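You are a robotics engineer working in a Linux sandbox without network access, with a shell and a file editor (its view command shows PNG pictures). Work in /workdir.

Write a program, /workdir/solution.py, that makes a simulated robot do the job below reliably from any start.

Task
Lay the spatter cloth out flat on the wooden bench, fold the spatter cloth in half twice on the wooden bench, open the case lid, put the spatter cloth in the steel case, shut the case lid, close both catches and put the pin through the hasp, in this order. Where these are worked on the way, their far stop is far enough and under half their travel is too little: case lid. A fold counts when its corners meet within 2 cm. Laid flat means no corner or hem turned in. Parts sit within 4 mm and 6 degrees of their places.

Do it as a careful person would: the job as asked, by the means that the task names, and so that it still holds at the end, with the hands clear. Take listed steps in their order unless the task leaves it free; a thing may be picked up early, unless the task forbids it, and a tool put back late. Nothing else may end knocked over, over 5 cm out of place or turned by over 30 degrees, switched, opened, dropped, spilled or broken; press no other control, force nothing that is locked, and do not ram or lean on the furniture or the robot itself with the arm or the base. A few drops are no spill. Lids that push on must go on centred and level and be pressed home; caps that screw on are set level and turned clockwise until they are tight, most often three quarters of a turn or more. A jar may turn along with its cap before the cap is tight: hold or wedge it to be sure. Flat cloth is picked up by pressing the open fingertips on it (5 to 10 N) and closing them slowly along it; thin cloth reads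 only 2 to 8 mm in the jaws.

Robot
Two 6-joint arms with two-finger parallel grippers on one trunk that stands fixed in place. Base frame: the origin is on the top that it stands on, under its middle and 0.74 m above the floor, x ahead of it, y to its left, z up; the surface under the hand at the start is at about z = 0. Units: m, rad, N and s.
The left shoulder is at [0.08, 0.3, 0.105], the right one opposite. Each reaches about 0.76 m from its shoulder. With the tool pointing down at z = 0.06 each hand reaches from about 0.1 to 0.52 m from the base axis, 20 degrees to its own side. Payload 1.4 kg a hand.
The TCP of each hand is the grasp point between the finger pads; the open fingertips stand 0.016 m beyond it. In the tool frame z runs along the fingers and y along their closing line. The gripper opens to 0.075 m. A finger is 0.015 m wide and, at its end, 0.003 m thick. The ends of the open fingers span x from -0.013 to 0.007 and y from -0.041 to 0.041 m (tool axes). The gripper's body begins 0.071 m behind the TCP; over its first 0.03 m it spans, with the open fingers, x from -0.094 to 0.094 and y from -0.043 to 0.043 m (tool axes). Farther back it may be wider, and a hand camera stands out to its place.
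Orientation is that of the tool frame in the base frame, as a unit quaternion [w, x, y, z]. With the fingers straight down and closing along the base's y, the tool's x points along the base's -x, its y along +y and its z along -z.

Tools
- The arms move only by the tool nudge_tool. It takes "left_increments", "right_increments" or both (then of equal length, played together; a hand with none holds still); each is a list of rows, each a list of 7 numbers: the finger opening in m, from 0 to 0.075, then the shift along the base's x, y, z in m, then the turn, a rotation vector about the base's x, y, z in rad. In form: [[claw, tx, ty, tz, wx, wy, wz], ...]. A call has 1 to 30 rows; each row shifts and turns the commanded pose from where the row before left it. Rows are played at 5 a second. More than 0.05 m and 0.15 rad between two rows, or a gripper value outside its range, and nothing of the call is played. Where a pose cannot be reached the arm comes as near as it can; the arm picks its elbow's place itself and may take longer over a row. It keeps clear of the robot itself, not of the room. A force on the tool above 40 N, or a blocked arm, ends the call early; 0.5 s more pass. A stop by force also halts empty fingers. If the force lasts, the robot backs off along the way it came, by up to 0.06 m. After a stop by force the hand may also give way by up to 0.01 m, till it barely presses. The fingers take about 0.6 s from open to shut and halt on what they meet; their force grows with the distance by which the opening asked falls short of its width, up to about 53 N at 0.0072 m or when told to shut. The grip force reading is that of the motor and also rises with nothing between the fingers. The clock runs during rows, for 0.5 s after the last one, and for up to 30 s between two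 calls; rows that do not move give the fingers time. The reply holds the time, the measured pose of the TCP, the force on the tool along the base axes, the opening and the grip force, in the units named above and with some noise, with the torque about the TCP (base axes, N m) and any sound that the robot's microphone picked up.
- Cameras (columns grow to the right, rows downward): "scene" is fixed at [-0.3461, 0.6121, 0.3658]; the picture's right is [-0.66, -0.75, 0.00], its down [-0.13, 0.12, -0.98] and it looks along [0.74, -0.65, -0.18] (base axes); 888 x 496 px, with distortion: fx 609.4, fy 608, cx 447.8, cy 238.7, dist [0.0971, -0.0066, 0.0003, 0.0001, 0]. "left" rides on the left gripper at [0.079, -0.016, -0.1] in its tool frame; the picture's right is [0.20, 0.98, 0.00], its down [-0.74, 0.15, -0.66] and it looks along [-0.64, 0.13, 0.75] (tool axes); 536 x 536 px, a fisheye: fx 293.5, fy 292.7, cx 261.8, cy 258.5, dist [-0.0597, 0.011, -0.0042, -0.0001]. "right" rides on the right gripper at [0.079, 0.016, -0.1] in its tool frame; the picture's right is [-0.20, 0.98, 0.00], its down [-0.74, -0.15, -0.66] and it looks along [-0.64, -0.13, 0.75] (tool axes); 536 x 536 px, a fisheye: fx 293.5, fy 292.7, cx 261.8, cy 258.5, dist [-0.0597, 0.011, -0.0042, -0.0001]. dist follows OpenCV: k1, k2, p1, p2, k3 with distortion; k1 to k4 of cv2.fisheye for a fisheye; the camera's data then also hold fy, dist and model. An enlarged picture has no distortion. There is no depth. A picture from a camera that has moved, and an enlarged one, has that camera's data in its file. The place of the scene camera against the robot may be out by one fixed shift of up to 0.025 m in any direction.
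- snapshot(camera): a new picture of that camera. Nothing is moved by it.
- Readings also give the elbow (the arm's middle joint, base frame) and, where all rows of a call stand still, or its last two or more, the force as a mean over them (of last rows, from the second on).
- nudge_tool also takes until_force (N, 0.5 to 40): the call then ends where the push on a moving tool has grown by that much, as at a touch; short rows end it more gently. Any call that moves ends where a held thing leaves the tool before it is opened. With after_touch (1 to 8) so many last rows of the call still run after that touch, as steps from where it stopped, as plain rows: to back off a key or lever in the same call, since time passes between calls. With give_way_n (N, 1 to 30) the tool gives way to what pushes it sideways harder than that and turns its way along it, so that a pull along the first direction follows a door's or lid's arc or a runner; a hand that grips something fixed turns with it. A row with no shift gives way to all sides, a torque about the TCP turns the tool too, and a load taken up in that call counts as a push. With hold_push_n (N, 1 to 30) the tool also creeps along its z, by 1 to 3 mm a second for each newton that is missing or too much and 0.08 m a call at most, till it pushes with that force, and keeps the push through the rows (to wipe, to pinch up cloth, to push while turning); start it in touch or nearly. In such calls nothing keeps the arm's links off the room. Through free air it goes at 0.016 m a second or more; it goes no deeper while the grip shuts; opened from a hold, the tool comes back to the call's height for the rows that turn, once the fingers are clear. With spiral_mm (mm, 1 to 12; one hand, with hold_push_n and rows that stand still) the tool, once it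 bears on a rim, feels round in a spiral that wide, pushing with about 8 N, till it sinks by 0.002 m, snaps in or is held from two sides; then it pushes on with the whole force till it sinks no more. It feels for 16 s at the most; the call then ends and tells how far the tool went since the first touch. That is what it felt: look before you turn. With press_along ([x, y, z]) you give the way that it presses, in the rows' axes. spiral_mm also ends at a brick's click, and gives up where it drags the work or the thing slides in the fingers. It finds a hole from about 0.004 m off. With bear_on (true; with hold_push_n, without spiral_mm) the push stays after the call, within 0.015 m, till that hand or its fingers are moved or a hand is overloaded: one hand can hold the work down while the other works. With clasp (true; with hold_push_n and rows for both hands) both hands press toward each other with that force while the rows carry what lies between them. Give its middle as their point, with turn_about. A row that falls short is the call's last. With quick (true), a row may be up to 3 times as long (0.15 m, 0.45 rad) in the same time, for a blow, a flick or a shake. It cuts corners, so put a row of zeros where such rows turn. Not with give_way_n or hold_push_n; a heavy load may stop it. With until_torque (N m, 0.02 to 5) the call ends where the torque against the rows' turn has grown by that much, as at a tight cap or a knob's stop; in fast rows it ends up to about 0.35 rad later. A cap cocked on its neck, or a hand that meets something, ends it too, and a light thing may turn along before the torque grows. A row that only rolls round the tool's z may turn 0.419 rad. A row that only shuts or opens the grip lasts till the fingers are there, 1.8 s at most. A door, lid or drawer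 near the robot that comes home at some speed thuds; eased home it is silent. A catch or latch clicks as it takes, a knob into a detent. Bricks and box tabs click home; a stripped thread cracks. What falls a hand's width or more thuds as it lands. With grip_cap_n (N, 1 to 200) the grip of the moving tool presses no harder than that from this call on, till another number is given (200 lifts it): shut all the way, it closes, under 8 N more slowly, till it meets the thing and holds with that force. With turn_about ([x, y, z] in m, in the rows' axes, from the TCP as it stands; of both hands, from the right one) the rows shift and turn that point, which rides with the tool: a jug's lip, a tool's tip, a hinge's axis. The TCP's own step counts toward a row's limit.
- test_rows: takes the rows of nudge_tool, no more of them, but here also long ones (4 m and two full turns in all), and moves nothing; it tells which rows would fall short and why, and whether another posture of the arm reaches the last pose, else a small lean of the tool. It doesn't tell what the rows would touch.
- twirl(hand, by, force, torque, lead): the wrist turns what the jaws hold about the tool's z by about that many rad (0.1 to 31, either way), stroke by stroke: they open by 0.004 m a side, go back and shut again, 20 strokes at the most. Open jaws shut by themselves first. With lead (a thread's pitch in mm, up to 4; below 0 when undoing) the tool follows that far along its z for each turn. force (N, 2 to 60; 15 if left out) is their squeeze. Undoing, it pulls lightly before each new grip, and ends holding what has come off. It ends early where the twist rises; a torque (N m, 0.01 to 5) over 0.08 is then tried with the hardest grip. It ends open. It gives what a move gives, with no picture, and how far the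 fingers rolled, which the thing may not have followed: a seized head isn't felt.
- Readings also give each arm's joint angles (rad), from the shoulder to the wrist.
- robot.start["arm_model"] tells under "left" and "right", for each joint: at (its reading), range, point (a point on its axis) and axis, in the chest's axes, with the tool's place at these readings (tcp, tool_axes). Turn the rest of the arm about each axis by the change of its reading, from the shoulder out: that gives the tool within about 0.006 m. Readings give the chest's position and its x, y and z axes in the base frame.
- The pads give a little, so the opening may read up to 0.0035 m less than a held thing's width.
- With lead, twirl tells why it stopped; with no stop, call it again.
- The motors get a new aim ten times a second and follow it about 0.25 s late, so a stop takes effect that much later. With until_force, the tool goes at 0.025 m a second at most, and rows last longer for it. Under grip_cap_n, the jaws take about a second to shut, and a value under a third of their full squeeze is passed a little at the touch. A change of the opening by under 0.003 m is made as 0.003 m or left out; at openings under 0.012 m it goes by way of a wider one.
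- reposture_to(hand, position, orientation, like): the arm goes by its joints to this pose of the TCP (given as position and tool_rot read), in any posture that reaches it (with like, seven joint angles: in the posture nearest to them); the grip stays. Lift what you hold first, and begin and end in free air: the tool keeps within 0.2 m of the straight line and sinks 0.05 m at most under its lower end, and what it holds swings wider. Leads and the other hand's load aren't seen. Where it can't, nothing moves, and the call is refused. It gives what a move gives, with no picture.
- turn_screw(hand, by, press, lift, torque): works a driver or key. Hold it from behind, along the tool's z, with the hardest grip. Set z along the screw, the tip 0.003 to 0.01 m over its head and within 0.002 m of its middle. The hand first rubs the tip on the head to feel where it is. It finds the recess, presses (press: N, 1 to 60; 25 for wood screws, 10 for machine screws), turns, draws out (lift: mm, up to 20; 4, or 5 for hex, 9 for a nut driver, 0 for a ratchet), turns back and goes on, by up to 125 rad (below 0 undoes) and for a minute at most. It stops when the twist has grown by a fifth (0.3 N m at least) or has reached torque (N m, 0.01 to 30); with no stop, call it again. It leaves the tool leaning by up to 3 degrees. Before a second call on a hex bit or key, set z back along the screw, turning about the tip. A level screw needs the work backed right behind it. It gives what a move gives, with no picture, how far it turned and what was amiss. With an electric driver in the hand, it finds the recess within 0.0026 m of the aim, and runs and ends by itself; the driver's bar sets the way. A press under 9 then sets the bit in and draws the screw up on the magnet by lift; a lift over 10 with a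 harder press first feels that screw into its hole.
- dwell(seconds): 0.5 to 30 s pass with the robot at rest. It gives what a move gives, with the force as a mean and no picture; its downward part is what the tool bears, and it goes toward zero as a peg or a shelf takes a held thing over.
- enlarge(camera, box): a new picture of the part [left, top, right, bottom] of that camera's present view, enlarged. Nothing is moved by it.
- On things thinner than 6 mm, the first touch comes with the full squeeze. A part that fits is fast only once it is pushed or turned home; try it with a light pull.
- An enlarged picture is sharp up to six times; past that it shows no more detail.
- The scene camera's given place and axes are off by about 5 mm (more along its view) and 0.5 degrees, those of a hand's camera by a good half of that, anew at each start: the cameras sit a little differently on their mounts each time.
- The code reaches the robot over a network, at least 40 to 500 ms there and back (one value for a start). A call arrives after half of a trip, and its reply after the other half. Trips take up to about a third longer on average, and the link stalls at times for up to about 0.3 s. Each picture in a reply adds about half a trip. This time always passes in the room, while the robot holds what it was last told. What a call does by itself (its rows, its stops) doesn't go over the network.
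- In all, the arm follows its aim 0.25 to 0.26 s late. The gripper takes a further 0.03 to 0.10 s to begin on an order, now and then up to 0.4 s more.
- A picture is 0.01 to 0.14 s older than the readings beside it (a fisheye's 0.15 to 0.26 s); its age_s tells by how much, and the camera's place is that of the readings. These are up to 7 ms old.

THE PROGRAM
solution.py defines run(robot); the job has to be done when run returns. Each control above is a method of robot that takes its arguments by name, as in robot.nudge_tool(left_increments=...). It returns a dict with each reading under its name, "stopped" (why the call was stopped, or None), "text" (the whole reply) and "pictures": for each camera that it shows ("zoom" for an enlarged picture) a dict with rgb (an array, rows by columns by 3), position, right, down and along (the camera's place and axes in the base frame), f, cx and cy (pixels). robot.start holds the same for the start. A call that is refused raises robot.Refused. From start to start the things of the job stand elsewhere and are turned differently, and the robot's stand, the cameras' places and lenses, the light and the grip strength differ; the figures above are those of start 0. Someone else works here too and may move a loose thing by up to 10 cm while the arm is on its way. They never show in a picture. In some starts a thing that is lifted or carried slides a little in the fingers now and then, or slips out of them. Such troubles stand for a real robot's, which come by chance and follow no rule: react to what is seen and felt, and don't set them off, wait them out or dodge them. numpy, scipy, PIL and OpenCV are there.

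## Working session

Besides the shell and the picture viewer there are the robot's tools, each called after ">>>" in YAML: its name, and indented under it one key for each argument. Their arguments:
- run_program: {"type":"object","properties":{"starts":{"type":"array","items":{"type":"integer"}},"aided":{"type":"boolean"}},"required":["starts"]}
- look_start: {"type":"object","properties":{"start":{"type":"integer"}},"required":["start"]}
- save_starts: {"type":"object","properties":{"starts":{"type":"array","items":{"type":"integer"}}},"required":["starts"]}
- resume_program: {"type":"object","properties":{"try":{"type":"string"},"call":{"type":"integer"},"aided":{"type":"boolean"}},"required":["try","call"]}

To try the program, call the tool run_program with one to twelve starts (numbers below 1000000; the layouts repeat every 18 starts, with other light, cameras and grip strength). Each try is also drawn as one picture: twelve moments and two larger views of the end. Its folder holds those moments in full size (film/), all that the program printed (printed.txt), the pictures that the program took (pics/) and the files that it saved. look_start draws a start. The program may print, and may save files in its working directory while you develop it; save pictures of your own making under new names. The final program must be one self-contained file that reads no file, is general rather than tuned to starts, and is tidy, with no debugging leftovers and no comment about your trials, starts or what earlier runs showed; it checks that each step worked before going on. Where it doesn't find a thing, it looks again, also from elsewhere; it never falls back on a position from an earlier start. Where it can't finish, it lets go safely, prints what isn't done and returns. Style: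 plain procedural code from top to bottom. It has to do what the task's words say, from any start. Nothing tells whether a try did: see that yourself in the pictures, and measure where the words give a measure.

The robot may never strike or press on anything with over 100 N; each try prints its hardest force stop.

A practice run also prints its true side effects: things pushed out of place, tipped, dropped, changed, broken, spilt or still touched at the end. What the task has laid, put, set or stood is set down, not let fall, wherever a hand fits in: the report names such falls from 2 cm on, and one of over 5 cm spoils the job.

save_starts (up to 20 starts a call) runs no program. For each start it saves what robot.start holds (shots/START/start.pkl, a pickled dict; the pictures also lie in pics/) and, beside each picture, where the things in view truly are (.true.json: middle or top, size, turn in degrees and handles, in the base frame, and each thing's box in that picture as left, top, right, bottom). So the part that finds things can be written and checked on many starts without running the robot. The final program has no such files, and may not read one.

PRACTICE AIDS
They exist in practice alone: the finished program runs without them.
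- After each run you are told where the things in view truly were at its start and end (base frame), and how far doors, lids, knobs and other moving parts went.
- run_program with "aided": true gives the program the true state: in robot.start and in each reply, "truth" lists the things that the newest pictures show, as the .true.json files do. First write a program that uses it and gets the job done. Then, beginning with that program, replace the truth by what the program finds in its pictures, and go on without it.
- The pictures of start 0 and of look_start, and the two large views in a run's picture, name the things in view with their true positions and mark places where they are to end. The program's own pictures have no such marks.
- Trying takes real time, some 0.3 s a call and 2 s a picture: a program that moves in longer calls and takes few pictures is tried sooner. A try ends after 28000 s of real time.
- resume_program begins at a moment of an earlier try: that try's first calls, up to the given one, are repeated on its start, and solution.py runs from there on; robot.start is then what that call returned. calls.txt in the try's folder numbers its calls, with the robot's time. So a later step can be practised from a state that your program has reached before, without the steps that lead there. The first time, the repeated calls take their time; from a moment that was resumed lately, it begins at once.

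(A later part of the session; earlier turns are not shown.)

View /workdir/dev/a.png

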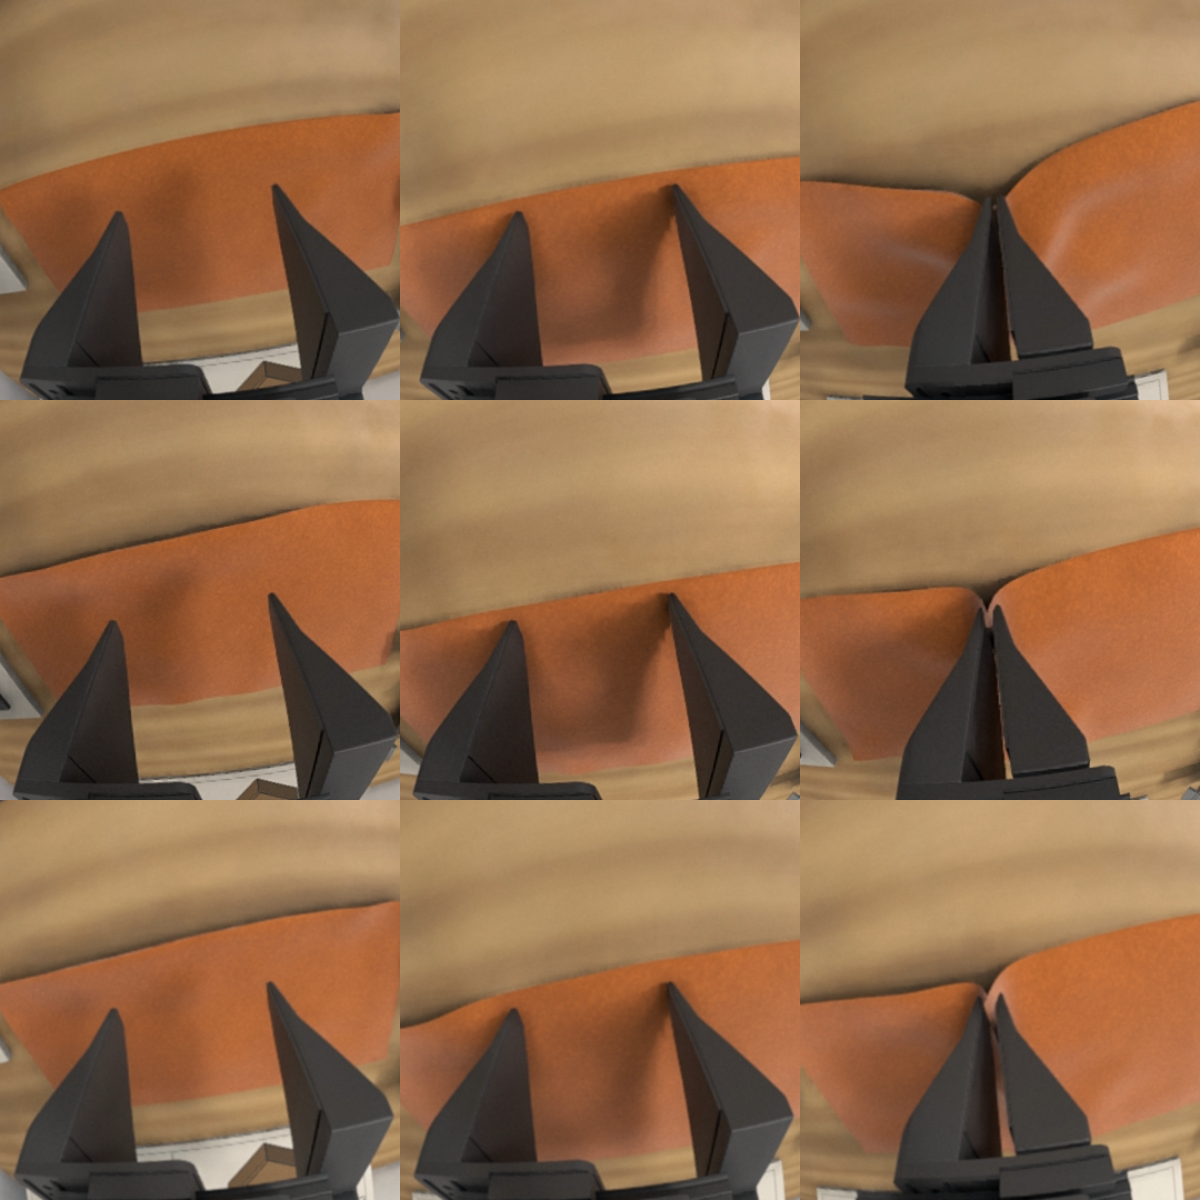

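```bash
cd /workdir; wc -l src/*.py; cat src/g_fold.py
```

```text
   171 src/a_geom.py
   119 src/b_calib.py
   367 src/c_move.py
   175 src/d_hold.py
    85 src/dev.py
   210 src/e_see.py
   331 src/f_flat.py
   279 src/g_fold.py
   123 src/h_case.py
   311 src/i_pin.py
    92 src/x17.py
    37 src/x18.py
    37 src/x19.py
    30 src/x20.py
    38 src/x21.py
    85 src/x22.py
    25 src/z_main.py
  2515 total


# ---------------------------------------------------------------- folding

# A fold is pinched up as a ridge along the middle line. Hung from it and drawn along, both halves come down as one.
GATHER = 0.048  # the opening from which a ridge is pinched up
TENT = 0.068  # at this height of the ridge the cloth is taut, and its ends still lie on the bench
ALL_LAYERS = 0.00285  # the jaws read more than this on four layers
P = dict(grip=0.55, bite=0.045, scoop=1)  # dev


def drape(places, way, length, ends, lean):
    """Hang the held cloth over these places, and draw it along `way` as it sinks, so that all layers trail."""
    draw(places, way, [(0, length + 0.02)], 0.003, step=0.015)
    look("right"); state("hang")  # dev
    draw(places, way, [(0.02, length + 0.004), (0.05, length - 0.012), (0.085, length - 0.025)], 0.01, step=0.012)
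    S.held.update({hand: spin(lean * np.cross(UP, way)) @ S.held[hand] for hand in places})
    draw(places, way, ends, 0.003, step=0.012)
    look("right"); state("draped"); note("lean", *(tip_pose(h)[1][:, 2] for h in places))  # dev


def slip_off(hands, way):
    """Let go of a crease, and draw the fingers off it along `way` and up."""
    fingers(hands, [0.012, 0.022, 0.022, 0.022])
    carry({hand: [tip_pose(hand)[0] + ahead * way + z * UP for ahead, z in ((0.04, 0.03), (0.05, 0.08))] for hand in hands}, 0.012)


def drop_ridge(hands, way):
    """Lay a ridge down to one side and let go of it."""
    carry({hand: [tip_pose(hand)[0] * [1, 1, 0] + ahead * way + z * UP for ahead, z in ((0.03, 0.055), (0.05, 0.02))]
           for hand in hands}, 0.012)
    let_go(hands, 0.04)


def hems_about(hand, way, inward, offsets, at):
    """How far the cloth reaches on the bench behind and ahead of a hand's fingertips, by that hand's camera.

    The hems are traced at offsets along `inward`, and measured at the offset `at`. NaN for one that is hidden."""
    view, steps, reaches = look(hand), np.arange(0.03, 0.21, CELL), []
    orange, clear = orangeness(view), unhidden(view)
    for sign in (-1, 1):
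        grid = tip_pose(hand)[0] * [1, 1, 0] + CELL * UP + sign * steps[:, None] * way + offsets[:, None, None] * inward
        seen, cloth = sample(view, clear, grid) > 0.99, sample(view, orange, grid) > 0.5
        hem = (cloth & seen)[:, :-6] & np.all([(seen & ~cloth)[:, k:k - 6] for k in range(1, 6)], 0)
        found = hem.any(1)
        ends = steps[np.argmax(hem[found] * np.arange(hem.shape[1]), 1)] + CELL / 2
        reaches.append(theilslopes(ends, offsets[found] - at, method="joint")[1] if found.sum() > 5 else np.nan)
    note("hems", hand, 1000 * np.array(reaches), "true", np.sort(1000 * (true_corners() - tip_pose(hand)[0]) @ way).round(), width(hand))  # dev
    LOG[-1].update(tag=f"hems{tip_pose(hand)[0][2] > .03 and S.grip[hand] == 0:d}", way=way)  # dev
    return reaches


def on_middle(hand, point, way, inward):
    """A point of the cloth's middle line, set right by a look from above it."""
    behind, ahead = hems_about(hand, way, inward, np.arange(0.01, 0.12, 0.005), 0.03)
    off = (tip_pose(hand)[0] - point) @ way + (ahead - behind) / 2
    return point + 0.7 * off * way if abs(behind + ahead - CLOTH) < 0.018 and abs(off) < 0.02 else point


def raise_middle(mask):
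    """Pinch up a ridge across the flat cloth, a hand at each end of it. Returns the way across it, or None."""
    corners = outer_corners(mask)
    ends = {"left": corners[[0, 3]].mean(0), "right": corners[[1, 2]].mean(0)}
    way = into_cloth(ends)
    inward = {hand: SIDE[hand] * np.cross(way, UP) for hand in SIDE}
    points = {hand: ends[hand] + 0.018 * inward[hand] for hand in SIDE}
    x, y, _ = in_bench(points["right"])
    if x < TRAY_X + 0.04:
        points["right"] += max(TRAY_Y + 0.02 - y, 0) * inward["right"]
    axes, cost = stances(points, dict.fromkeys(SIDE, heading(way)), GATHER, 0, 1)
    note("ridge1", cost, *(x for h in SIDE for x in (axes[h][:, 0], axes[h][:, 2])), S.trim)  # dev
    for hand in ("right", "left"):
        points[hand] += 0.01 * inward[hand] * (axes[hand][:, 0] @ inward[hand] > 0)
        hover(hand, points[hand], axes[hand], GATHER)
    for hand in SIDE:
        points[hand] = on_middle(hand, points[hand], way, inward[hand]) + (S.trim[hand] + 0.0005) * way
    if not pinch(points):
        let_go(SIDE)
        return None
    draw({hand: points[hand] - 0.0015 * inward[hand] + S.touched[hand] * UP for hand in SIDE}, way, [(0, TENT)], 0.003, step=0.012)
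    return way


def halves_match(way, within):
    """True if the two halves of the raised cloth are as long as they should be. If not, trims the next pinch."""
    way, good = into_cloth({hand: tip_pose(hand)[0] for hand in SIDE}), True
    for hand in SIDE:
        behind, ahead = hems_about(hand, way, SIDE[hand] * np.cross(way, UP), np.arange(0, 0.09, 0.005), -0.015)
        miss = ahead - behind + 0.002
        good &= holds(hand) and abs(miss) < within and ahead + behind > 0.178
        S.trim[hand] += np.clip(0.25 * np.nan_to_num(miss), -0.0025, 0.0025)
        note("MISS1", hand, 1000 * miss, 1000 * (ahead + behind), S.touched[hand])  # dev
    return good


def fold_first(mask, within):
    """Fold the flat cloth into a strip that lies across the lane, its crease toward the robot. True if it was laid."""
    way = raise_middle(mask)
    if way is None:
        return False
    if not halves_match(way, within):
        drop_ridge(SIDE, way)
        return False
    length, span = (CLOTH - GATHER) / 2 + 0.006, size(between_hands())
    carry({hand: [tip_pose(hand)[0] * [1, 1, 0] + (length + 0.025) * UP] for hand in SIDE}, 0.015)
    turn_held(SIDE, S.bench[2] - heading(way))
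    places = abreast(min(out_from_robot(0.445), 0.105), LANE, 0, span)
    drape(places, -away(), length, [(0.135, length - 0.07), (0.175, 0.03), (0.19, 0.016)], 0.6)
    slip_off(SIDE, -0.6 * away())
    return True


def close_on(point, way):
    """Let go of the ridge, and close the right hand on it at another point, clear of what lies flat."""
    fingers(["right"], [0.012, 0.03])
    shift(["right"], 0.035 * UP)
    go("right", point + 0.04 * UP, stance("right", point + 0.006 * UP, heading(way), 0.05)[0], grip=0.045)
    go("right", point + 0.01 * UP)
    settle({"right": point + 0.006 * UP})
    openings = [*np.arange(0.04, 0, -0.004), 0, 0, 0]
    play({"right": [[opening, 0, 0, 0.0002 * (-1) ** k, 0, 0, 0] for k, opening in enumerate(openings)]})
    S.held["right"] = tip_pose("right")[1]
    look("right"); note("closed", width("right"))  # dev


def raise_strip_middle(mask):
    """Pinch up a ridge at the strip's crease, where both layers come, work it across, and hold it by its middle.

    Returns the way across the ridge and whether all layers are held."""
    box, middle = bundle(mask)[0], middle_of(mask)
    way, across = unit(box[1] - box[0]), unit(box[3] - box[0])
    rim = rim_of(mask) - middle
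    edges = rim[abs(rim @ way) < 0.03] @ across
    crease, breadth = middle + edges.min() * across, np.ptp(edges)
    point = crease + 0.006 * across
    R, cost = stance("right", point, heading(way), 0.068)
    note("ridge2", cost, R[:, 2], breadth, S.trim)  # dev
    hover("right", point, R, 0.068)
    point = on_middle("right", point, way, across) + S.trim["strip"] * way
    if not pinch({"right": point}):
        return way, False
    go("right", point + 0.008 * UP)
    reached, goals, spare = 0.04, [0.33, 0.62, 0.9, P["grip"]][:4 - (P["grip"] > 0.85)], 3
    while goals:
        close_on(point + (goals[0] * breadth - 0.006) * across, way)
        if width("right") > ALL_LAYERS or spare == 0:
            reached = goals.pop(0)
        else:
            goals.insert(0, (reached + goals[0]) / 2)
            spare -= 1
    draw({"right": point + (reached * breadth - 0.006) * across}, way, [(0, TENT)], 0.003, step=0.012)
    return way, holds("right")


def ends_match(way, within):
    """True if the two halves of the raised strip are equally long. If not, trims the next pinch."""
    behind, ahead = hems_about("right", way, np.cross(UP, way), np.arange(-0.06, 0.061, 0.005), 0.05)
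    note("MISS2", 1000 * (ahead - behind), 1000 * (ahead + behind))  # dev
    if abs(ahead - behind) < 0.03:
        S.trim["strip"] += 0.25 * (ahead - behind)
    return abs(ahead - behind) < within and 0.175 < ahead + behind < 0.235


def shake_out(mask):
    """Lift the folded cloth by the far hem of its top layer, so that it falls open, and lay it down."""
    rim = rim_of(mask) - middle_of(mask)
    point = middle_of(mask) + ((rim[abs(rim @ np.cross(away(), UP)) < 0.02] @ away()).max() - 0.04) * away()
    hover("right", point, stance("right", point, S.bench[2], 0.04)[0], 0.04)
    if pinch({"right": point}):
        place = {"right": at_bench(min(LEAFLET_X - 0.03, out_from_robot(0.44)), LANE)}
        draw(place, -away(), [(0.08, 0.15), (0.06, HANG + 0.07)], 0.01)
        scene()  # dev
        draw(place, -away(), [(0, HANG + 0.01), (0.03, HANG - 0.04), (0.13, HANG - 0.11), (0.2, 0.072), (0.24, RELEASE)], 0.01)
    let_go(["right"])


def unfold():
    """Undo folds that have gone wrong."""
    for _ in range(3):
        mask = survey(lane_middle())[1]
        state("unfold")  # dev
        if spread_of(mask) > 0.6 or bundle(mask)[1].min() > 0.7 * CLOTH:
            return
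        with another_try():
            shake_out(mask)


def fold_second(mask, within):
    """Fold the strip into a packet, its new crease to the right. True if it was laid."""
    way, held = raise_strip_middle(mask)
    if not (held and ends_match(way, within)):
        drop_ridge(["right"], way) if held else let_go(["right"])
        return False
    length, right = 0.135, np.cross(away(), UP)
    turn_held(["right"], heading(right) - heading(way))
    carry({"right": [tip_pose("right")[0] * [1, 1, 0] + (length + 0.025) * UP]}, 0.012)
    path = [(0.125, length - 0.03), (0.165, length - 0.035), (0.205, length - 0.06), (0.235, 0.045), (0.245, 0.016)]
    drape({"right": at_bench(out_from_robot(0.35), -0.2)}, right, length, path, 0.6)
    slip_off(["right"], 0.6 * right)
    return True


def is_folded(mask, length):
    """True if an outline is that of the cloth folded evenly to half its breadth and to this length."""
    sides = bundle(mask)[1]
    note("folded?", sides, mask.sum() * CELL ** 2 / sides.prod())  # dev
    even = mask.sum() * CELL ** 2 > 0.87 * sides.prod()
    return even and abs(sides[0] - length - 0.003) < 0.022 and abs(sides[1] - CLOTH / 2 - 0.005) < 0.02


def fold_twice():
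    """Lay the cloth flat and fold it twice, anew from where it is not as it should be."""
    S.trim = dict.fromkeys([*SIDE, "strip"], 0.0)
    for attempt in range(8):
        if not fold_first(lay_flat()[1], 0.009 + 0.001 * attempt):
            continue
        mask = survey(lane_middle())[1]
        state("fold1")  # dev
        if is_folded(mask, CLOTH) and fold_second(mask, 0.012 + 0.001 * attempt):
            mask = survey(lane_middle())[1]
            state("fold2")  # dev
            if is_folded(mask, CLOTH / 2):
                return
        unfold()
    raise Failed("the folds are not even")


# ---------------------------------------------------------------- putting the cloth in the case

def take_edge(edge, way, bite, tilt, rise=0.0):
    """Pinch all layers at a point of an edge with the right hand. True if cloth is then held."""
    point = edge * [1, 1, 0] + (bite - GAP) / 2 * way + rise * UP
    R, cost = stance("right", point, heading(way), bite + GAP, tilt)
    note("take_edge", cost, R[:, 2])  # dev
    if cost > 6:
        return False
    hover("right", point, R, bite + GAP)
    if is_bare(look("right"), edge + 0.02 * way):
        return False
    if pinch({"right": point}, P["scoop"] * way) and width("right") > ALL_LAYERS:
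        return True
    let_go(["right"])
    return False


def lay_in_case(length, aside):
    """Carry the packet, held by its crease, over the open case and lay it on the floor from the hinge on."""
    way, places = level(S.case[2] - np.pi / 2), {"right": at_case(aside, 0.092, 0.004)}
    carry({"right": [tip_pose("right")[0] * [1, 1, 0] + (length + 0.09) * UP]}, step=0.015)
    draw(places, way, [(0.15, length + 0.09), (0.05, length + 0.08), (0.005, length + 0.045)], 0.01, step=0.015)
    scene()  # dev
    drape(places, way, length, [(0.122, length - 0.08), (0.145, 0.032), (0.155, 0.018)], 0.35)
    slip_off(["right"], 0.35 * way)


def lies_in_case():
    """True if views from above show cloth on the case's floor and none on or over its walls."""
    x, y = np.meshgrid(*[np.arange(-0.14, 0.14, 0.002)] * 2)
    ring, views = np.maximum(abs(x), abs(y)), []
    for _ in range(2):
        views.append(look_over("right", square(at_case(0, 0, 0.004), 0.2), views, 0.3))
    orange = np.min([sample(view, (orangeness(view) > 0.5) | (unhidden(view) == 0), at_case(x, y, 0.05)) for view in views], 0)
    seen = np.max([sample(view, unhidden(view), at_case(x, y, 0.05)) for view in views], 0)
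    inside, over = ((orange * seen)[where].sum() * 0.002 ** 2 for where in (ring < 0.1, ring > 0.107))
    state("stowed"); note("in case", inside, over)  # dev
    return inside > 0.008 and over < 0.0001


def stow():
    for tilt in (0.07, 0.1, 0.04, 0.14):
        box, sides = bundle(survey(lane_middle())[1])
        state("packet")  # dev
        crease, way = (box[1] + box[2]) / 2, unit(box[0] - box[1])
        if take_edge(crease, way, P["bite"], tilt, 0.003):
            turn_held(["right"], S.case[2] + np.pi / 2 - heading(way))
            lay_in_case(0.125, 0)
            if lies_in_case():
                return
    raise Failed("the cloth is not in the case")
```

```bash
cd /workdir; cat src/x22.py; cat src/x21.py; cat src/z_main.py
```

```text
def st(tag):
    look('right'); state(tag)
def is_strip():
    c = true_corners(); d = np.sort(size(c[:, None] - c), 1)
    return d[:, 1].max() < .02 and d[:, 2].min() > .28
def ridge(mask, pull, share):
    box, middle = bundle(mask)[0], middle_of(mask)
    way, across = unit(box[1] - box[0]), unit(box[3] - box[0])
    rim = rim_of(mask) - middle
    edges = rim[abs(rim @ way) < 0.03] @ across
    crease, breadth = middle + edges.min() * across, np.ptp(edges)
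    point = crease + 0.006 * across
    R, cost = stance("right", point, heading(way), 0.068)
    note("ridge2", cost, R[:, 2], breadth)
    hover("right", point, R, 0.068)
    point = on_middle("right", point, way, across)
    pinch({"right": point}); st('gathered')
    for d in np.arange(.015, pull + .001, .015):
        p = point - d * across + .010 * UP
        carry({"right": [p]}, .008); settle({"right": p}, .002); st(f'pull{1000*d:.0f}')
    p = p * [1, 1, 0] + (share * breadth - .006) * across
    fingers(["right"], [0.012, 0.03]); shift(["right"], 0.035 * UP)
    go("right", p + 0.045 * UP, stance("right", p + 0.006 * UP, heading(way), 0.055)[0], grip=0.055); st('over')
    go("right", p + 0.011 * UP); settle({"right": p + 0.006 * UP})
    play({"right": [[o, 0, 0, 0.0002 * (-1) ** k, 0, 0, 0] for k, o in enumerate([*np.arange(0.05, 0, -0.004), 0, 0, 0])]})
    S.held["right"] = tip_pose("right")[1]; st('closed'); note("closed", width("right"))
    draw({"right": p}, way, [(0, TENT)], 0.003, step=0.012); st('tent')
    return way
def rub(start, end, push):
    s = plan_stroke('right', start, end); set_on(s, push); a = tip_pose('right')[0]
    slide([s], push); note('rubbed', in_bench(a), in_bench(tip_pose('right')[0])); st('rubbing'); lift_off(['right'])
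def funnel(gap, far):
    right = np.cross(away(), UP); d = unit(right - away()); c = true_corners().mean(0) * [1, 1, 0]
    p = c - .018 * d; R, cost = stance('right', p, heading(d) + np.pi / 2, gap); note('funnel', cost)
    hover('right', p, R, gap); bear_down({'right': p}, 2); st('before')
    for _ in range(2):
        play({'right': [[gap, *(far / 16 * d), 0, 0, 0]] * 8}, hold_push_n=2, press_along=[0, 0, -1]); note('at', in_bench(tip_pose('right')[0]), in_bench(c)); st('funnelled')
    shift(['right'], .05 * UP - .01 * d); st('after')
def main(robot):
    global LIMIT
    dev_start(robot); LIMIT = 620
    k = STARTS.index(D.start) if D.start in STARTS else 0
    S.trim = dict.fromkeys([*SIDE, "strip"], 0.0)
    while not fold_first(lay_flat()[1], .009): pass
    mask = survey(lane_middle())[1]; state('fold1')
    if not is_strip(): return
    pull, share = (.045, .03, .06)[k % 3], (.55, .47)[k // 2 % 2]; note('KIND', pull, share)
    way = ridge(mask, pull, share)
    length, right = 0.135, np.cross(away(), UP)
    turn_held(["right"], heading(right) - heading(way)); upright = S.held['right']
    carry({"right": [tip_pose("right")[0] * [1, 1, 0] + (length + 0.025) * UP]}, 0.012)
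    base = at_bench(out_from_robot(0.30), -0.17 if S.bench[0] > .4 else -.19); at = {'right': base}
    path = [(0.11, length - 0.03), (0.145, length - 0.045), (0.175, length - 0.075), (0.19, 0.035), (0.2, 0.016)]
    drape(at, right, length, path, 0.6); scene()
    end = 0.2
    for op in (('low', 'comb'), ('comb', 'side'), ('side', 'low'))[k // 4]:
        z = tip_pose('right')[0][2]
        if op == 'low': end += .02; draw(at, right, [(end, .006)], .002, step=.008)
        if op == 'side': at = {'right': at['right'] + .035 * away()}; end += .02; draw(at, right, [(end, z)], .003, step=.008)
        if op == 'comb':
            p = tip_pose('right')[0] * [1, 1, 0] - .092 * right + .02 * away()
            s = plan_stroke('left', p, p + .002 * right, shun=right, other=True); note('comb', s.cost)
            if s.cost > 3: continue
            set_on(s, 3); st('pinned'); look('left')
            end += .025; draw(at, right, [(end + .005, z)], .006, step=.004); st('pulled'); lift_off(['left']); park('left')
        st(op)
    gripped, R = tip_pose('right')
    slip_off(["right"], 0.6 * right); st('fold2')
    look_over('left', square(true_corners().mean(0) + .07 * right - .07 * away(), .1), distance=.3); park('left')
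    if k % 2:
        p = gripped * [1, 1, 0] + .004 * right + .008 * UP
        go('right', p - .05 * R[:, 2], R, grip=.04); st('near'); go('right', p, step=.012); settle({'right': p}, .002); st('round')
        play({"right": [[o, 0, 0, 0.0002 * (-1) ** j, 0, 0, 0] for j, o in enumerate([*np.arange(0.036, 0, -0.004), 0, 0, 0])]}); st('regrip'); note('closed', width('right'))
        S.held['right'] = upright
        carry({"right": [tip_pose("right")[0] * [1, 1, 0] + (length + 0.025) * UP]}, 0.012)
        drape({'right': base}, right, length, path, 0.6); slip_off(["right"], 0.6 * right); st('again')
    for op in (('iron', 'funnel'), ('funnel', 'iron'))[k // 2 % 2]:
        c = true_corners().mean(0) * [1, 1, 0]
        if op == 'iron':
            p = c + .10 * right - .035 * away(); rub(p, p + .03 * right, 3); st('ironed')
        else: funnel(.036, .075)
    note('DONE')
STARTS = [6, 0, 10, 108, 4, 116, 115, 109, 7, 110, 111, 112]


def spread4():
    c = true_corners(); return size(c[:, None] - c).max()
_is_folded = is_folded
def is_folded(mask, length):
    sides = bundle(mask)[1]; note("folded?", sides, mask.sum() * CELL ** 2 / sides.prod())
    c = true_corners(); d = np.sort(size(c[:, None] - c), 1)
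    return d[:, 1].max() < .02 and sides[0] > .29 if length > .2 else spread4() < .04
def fold_second(mask, within):
    way, held = raise_strip_middle(mask)
    if not (held and ends_match(way, .025)):
        drop_ridge(["right"], way) if held else let_go(["right"])
        return False
    length, right = 0.135, np.cross(away(), UP)
    turn_held(["right"], heading(right) - heading(way)); upright = S.held["right"]
    long = [(0.125, length - 0.03), (0.165, length - 0.035), (0.205, length - 0.06), (0.235, 0.045), (0.245, 0.016)]
    short = [(0.11, length - 0.03), (0.145, length - 0.04), (0.18, length - 0.07), (0.2, 0.04), (0.212, 0.014)]
    for x, path, lean in ((.35, long, .6), (.33, [(0.125, .08), (.15, .03), (.17, .016), (.235, .016)], .6), (.30, short, 1.05)):
        S.held["right"] = upright
        carry({"right": [tip_pose("right")[0] * [1, 1, 0] + (length + 0.025) * UP]}, 0.015)
        drape({"right": at_bench(out_from_robot(x), -0.2)}, right, length, path, lean)
    slip_off(["right"], right)
    return True
def discard():
    D.over = 1; put_down(); mask = survey(lane_middle())[1]; p = middle_of(mask)
    hover('right', p, stance('right', p, S.bench[2], .06)[0], .06); pinch({'right': p})
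    q = at_bench(out_from_robot(.37), -.45)
    carry({'right': [p + .25 * UP, q + .25 * UP, q + .04 * UP]}, .03); let_go(['right'])
def main(robot):
    global LIMIT
    dev_start(robot); LIMIT = 960
    k = STARTS.index(D.start) if D.start in STARTS else 0
    P.update(grip=(.55, .72, .9)[k % 3], bite=(.045, .03, .025, .038)[k % 4], scoop=(1, 1, 0, 1)[k % 4]); note('KIND', P)
    fold_twice(); LIMIT = 1100
    open_lid(); stow(); shut_lid()
    close_catches(); pin_the_hasp(); note('DONE')
STARTS = [109, 115, 116, 16, 6, 0, 10, 108, 4, 7, 120, 121]


# ---------------------------------------------------------------- the job

def get_ready():
    find_case()
    S.near = {hand: near_edge(hand) for hand in SIDE}
    clear_lane()


def run(robot):
    begin(robot)
    steps = [(get_ready, "find the things"), (fold_twice, "lay the cloth flat and fold it twice"),
             (open_lid, "open the lid"), (stow, "put the cloth in the case"), (shut_lid, "shut the lid"),
             (close_catches, "close the catches"), (pin_the_hasp, "put the pin through the hasp")]
    try:
        while steps:
            steps[0][0]()
            steps.pop(0)
        for hand in SIDE:
            park(hand)
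        print("Done.")
    except Exception as why:
        print(f"Stopped: {why}. Not done: {', '.join(name for _, name in steps) or 'nothing'}.")
        put_down()
```

```bash
cd /workdir; cat src/d_hold.py
```

```text
# ---------------------------------------------------------------- taking and carrying

HOVER = 0.06
RELEASE = 0.029  # from this height the pinched pleat springs open as it lands


def heading(v):
    return np.arctan2(v[..., 1], v[..., 0])


def level(angle):
    """The level unit vector with this heading."""
    return np.stack([np.cos(angle), np.sin(angle), 0 * angle], -1)


def wrap(angle, period=2 * np.pi):
    return (angle + period / 2) % period - period / 2


def strain(hand, q, grip, want=0.015, **room):
    """A cost that is nil where the arm has room in its joints and round it, and passes 1 where it has too little."""
    return (np.maximum(0.16 - joint_room(q), 0) / 0.09) ** 4 + (
        np.maximum(want - clearance(hand, q, grip, **room), 0) / (want - 0.004)) ** 4


def stance(hand, point, closing, grip, tilt=0.0, toward=(0, 0, 0), camera=(0, 0, 0), **room):
    """The best tool axes for a pinch at a point along the heading `closing`, and their cost.

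    The fingertips are level, or by `tilt` the one ahead is higher. If they can, they point down and so far `toward`,
    and the hand's camera stands out to the side `camera`."""
    yaw, lean = (a.ravel() for a in np.meshgrid(closing + np.radians(np.arange(0, 360, 5)), np.arange(-0.75, 0.8, 0.05)))
    R = hand_axes(yaw, lean)
    cost = size(R[..., 2] * [1, 1, 0] - toward) ** 2 + 8 * wrap(yaw + np.pi / 2 - closing, np.pi) ** 2
    cost += size(np.array(camera)) * (R[..., 0] @ camera < 0)
    R, cost = spin(tilt * level(closing - np.pi / 2)) @ R[cost < 2], cost[cost < 2]
    for rise in (0, HOVER):
        q = joints_at(hand, point + rise * UP, R)
        cost = cost + strain(hand, q, grip, **room) + 0.015 * np.nan_to_num((q[:, 4:] ** 2).sum(1))
    return R[np.argmin(cost)], cost.min()


def stances(points, closings, grip, tilt, cameras_out=0):
    """The tool axes for hands that pinch at the same time and keep clear of each other, and the greater cost."""
    axes, costs, other = {}, {}, False
    for hand in ("left", "right", "left"):
        across = points[OTHER[hand]] - points[hand]
        toward = unit(across) * max(0, 6 * (0.205 - size(across)))
        axes[hand], costs[hand] = stance(hand, points[hand], closings[hand], grip, tilt, toward, -cameras_out * unit(across), other=other)
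        other = joints_at(hand, points[hand] + HOVER / 2 * UP, axes[hand])
    return axes, max(costs.values())


def hover(hand, point, R, opening):
    if not travel(hand, joints_at(hand, point + HOVER * UP, R), grip=opening):
        raise Failed(f"the {hand} arm was kept from its place")


def bear_down(points, push):
    """From above them, set the fingertips on these points and press."""
    follow({hand: line(hand, point + 0.012 * UP) for hand, point in points.items()}, 0.02)
    settle({hand: point + 0.009 * UP for hand, point in points.items()}, 0.002)
    shift(points, -0.012 * UP, 0.007)
    play({hand: [[S.grip[hand], 0, 0, 0, 0, 0, 0]] * 5 for hand in points}, hold_push_n=push, press_along=[0, 0, -1])


def pinch(points, scoop=0 * UP, push=7):
    """From above it, press the open fingertips on the cloth and close them along it. True if cloth is then held.

    With `scoop`, the way into the cloth, the finger ahead stays where it is and the other comes to it."""
    bear_down(points, push)
    for hand in points: look(hand)  # dev
    for _ in range(3):
        steps = np.arange(0, max(map(width, points)) - 0.003, 0.004)[::-1]
        rows = [[opening, *(0.002 * scoop), 0, 0, 0] for opening in steps] + [[0] * 7]
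        if not play(dict.fromkeys(points, rows), hold_push_n=push, press_along=[0, 0, -1]):
            break
    S.held.update({hand: tip_pose(hand)[1] for hand in points})
    S.touched.update({hand: tip_pose(hand)[0][2] for hand in points})
    ease(points, 0.015)
    for hand in points: look(hand); note("pinched", hand, width(hand))  # dev
    return all(map(holds, points))


def holds(hand):
    return width(hand) > 0.00025


def ease(hands, height, within=0.006):
    """Take the push off the bench."""
    aims = {hand: tip_pose(hand)[0] * [1, 1, 0] + height * UP for hand in hands}
    shift(hands, (0.012 + height) * UP)
    settle(aims, within)


def plan_carry(hand, route, beside):
    """Joint readings that take the fingertips along a route, the jaws kept square to the cloth as the arm allows."""
    start, R = tip_pose(hand)
    points = through([start, *route], 6)
    turning = Rotation.from_matrix(S.held[hand] @ R.T).as_rotvec()
    wishes = spin(np.linspace(0, 1, len(points))[:, None] * turning) @ R
    path = [joints(hand)]
    for k, (point, wish) in enumerate(zip(points[1:], wishes[1:]), 1):
        hem, other = np.cross(wish[:, 1], UP), beside is not None and beside[k]
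        for spread in (0.4, 0.12, 0.03):
            tries = spin(np.linspace(0, spread, 120)[:, None] * S.random.normal(size=(120, 3))) @ R
            q = joints_at(hand, point, tries)
            cost = 0.6 * angle_between(tries, wish) ** 2 + 2 * size(hem @ (tries - wish)) ** 2 + 0.2 * size(q - path[-1]) ** 2
            best = np.argmin(np.nan_to_num(cost + strain(hand, q, 0, 0.02, other=other), nan=1e9))
            R = tries[best]
        path.append(q[best])


def carry(routes, step=0.02, **options):
    """Take the hands along their routes, turning them to the axes in S.held."""
    paths = {}
    for hand in ("left", "right", "left") if len(routes) > 1 else routes:
        paths[hand] = plan_carry(hand, routes[hand], paths.get(OTHER[hand]))
    for hand, path in paths.items():  # dev
        note("carry", hand, "room", joint_room(path).min(), "clear", clearance(hand, path, 0, other=paths.get(OTHER[hand], False)).min(), "jump", abs(np.diff(path, axis=0)).max(), "z", forward(hand, path[-1])[1][:, 2].round(2), "y", forward(hand, path[-1])[1][:, 1].round(2))  # dev
    return follow({hand: through(path, 4) for hand, path in paths.items()}, step, **options)


def turn_held(hands, angle):
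    S.held.update({hand: turn(2, wrap(angle)) @ S.held[hand] for hand in hands})


def between_hands():
    return tip_pose("right")[0] - tip_pose("left")[0]


def abreast(x, y, z, span):
    """Places for the two hands side by side about a point of the bench's frame."""
    return {hand: at_bench(x, y + SIDE[hand] * span / 2, z) for hand in SIDE}


def stretch(most):
    """Move the hands apart till the cloth between them is taut. Returns how far apart they then are."""
    way = unit(between_hands())
    while size(between_hands()) < most:
        stopped = play({hand: [[0, *(-0.003 * SIDE[hand] * way), 0, 0, 0], [0] * 7, [0] * 7] for hand in SIDE})
        pull = np.subtract(S.reply["left_force"], S.reply["right_force"]) @ way / 2
        note("span", size(between_hands()), "pull", pull)  # dev
        if stopped or pull > 3:
            break
    return size(between_hands())


def let_go(hands, opening=0.06):
    """Open the fingers where they are and lift them clear."""
    fingers(hands, [0.012, opening / 2, opening, opening])
    carry({hand: [tip_pose(hand)[0] + 0.07 * UP] for hand in hands})


def put_down():
    """Lower what the hands hold till it rests on something, and let go of it."""
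    for hand in SIDE:
        if S.grip[hand] == 0 and holds(hand):
            shift([hand], -max(tip_pose(hand)[0][2] - 0.02, 0.001) * UP, 0.02, until_force=8)
    for hand in SIDE:
        fingers([hand], [max(S.grip[hand], 0.04)] * 2, grip_cap_n=200)
        if tip_pose(hand)[0][2] < 0.15:
            shift([hand], 0.07 * UP)


@contextlib.contextmanager
def another_try():
    """If the steps within fail, put down what is held and go on."""
    try:
        yield
    except (Failed, S.robot.Refused):
        note("FAILED", traceback.format_exc()[-400:])  # dev
        put_down()
```

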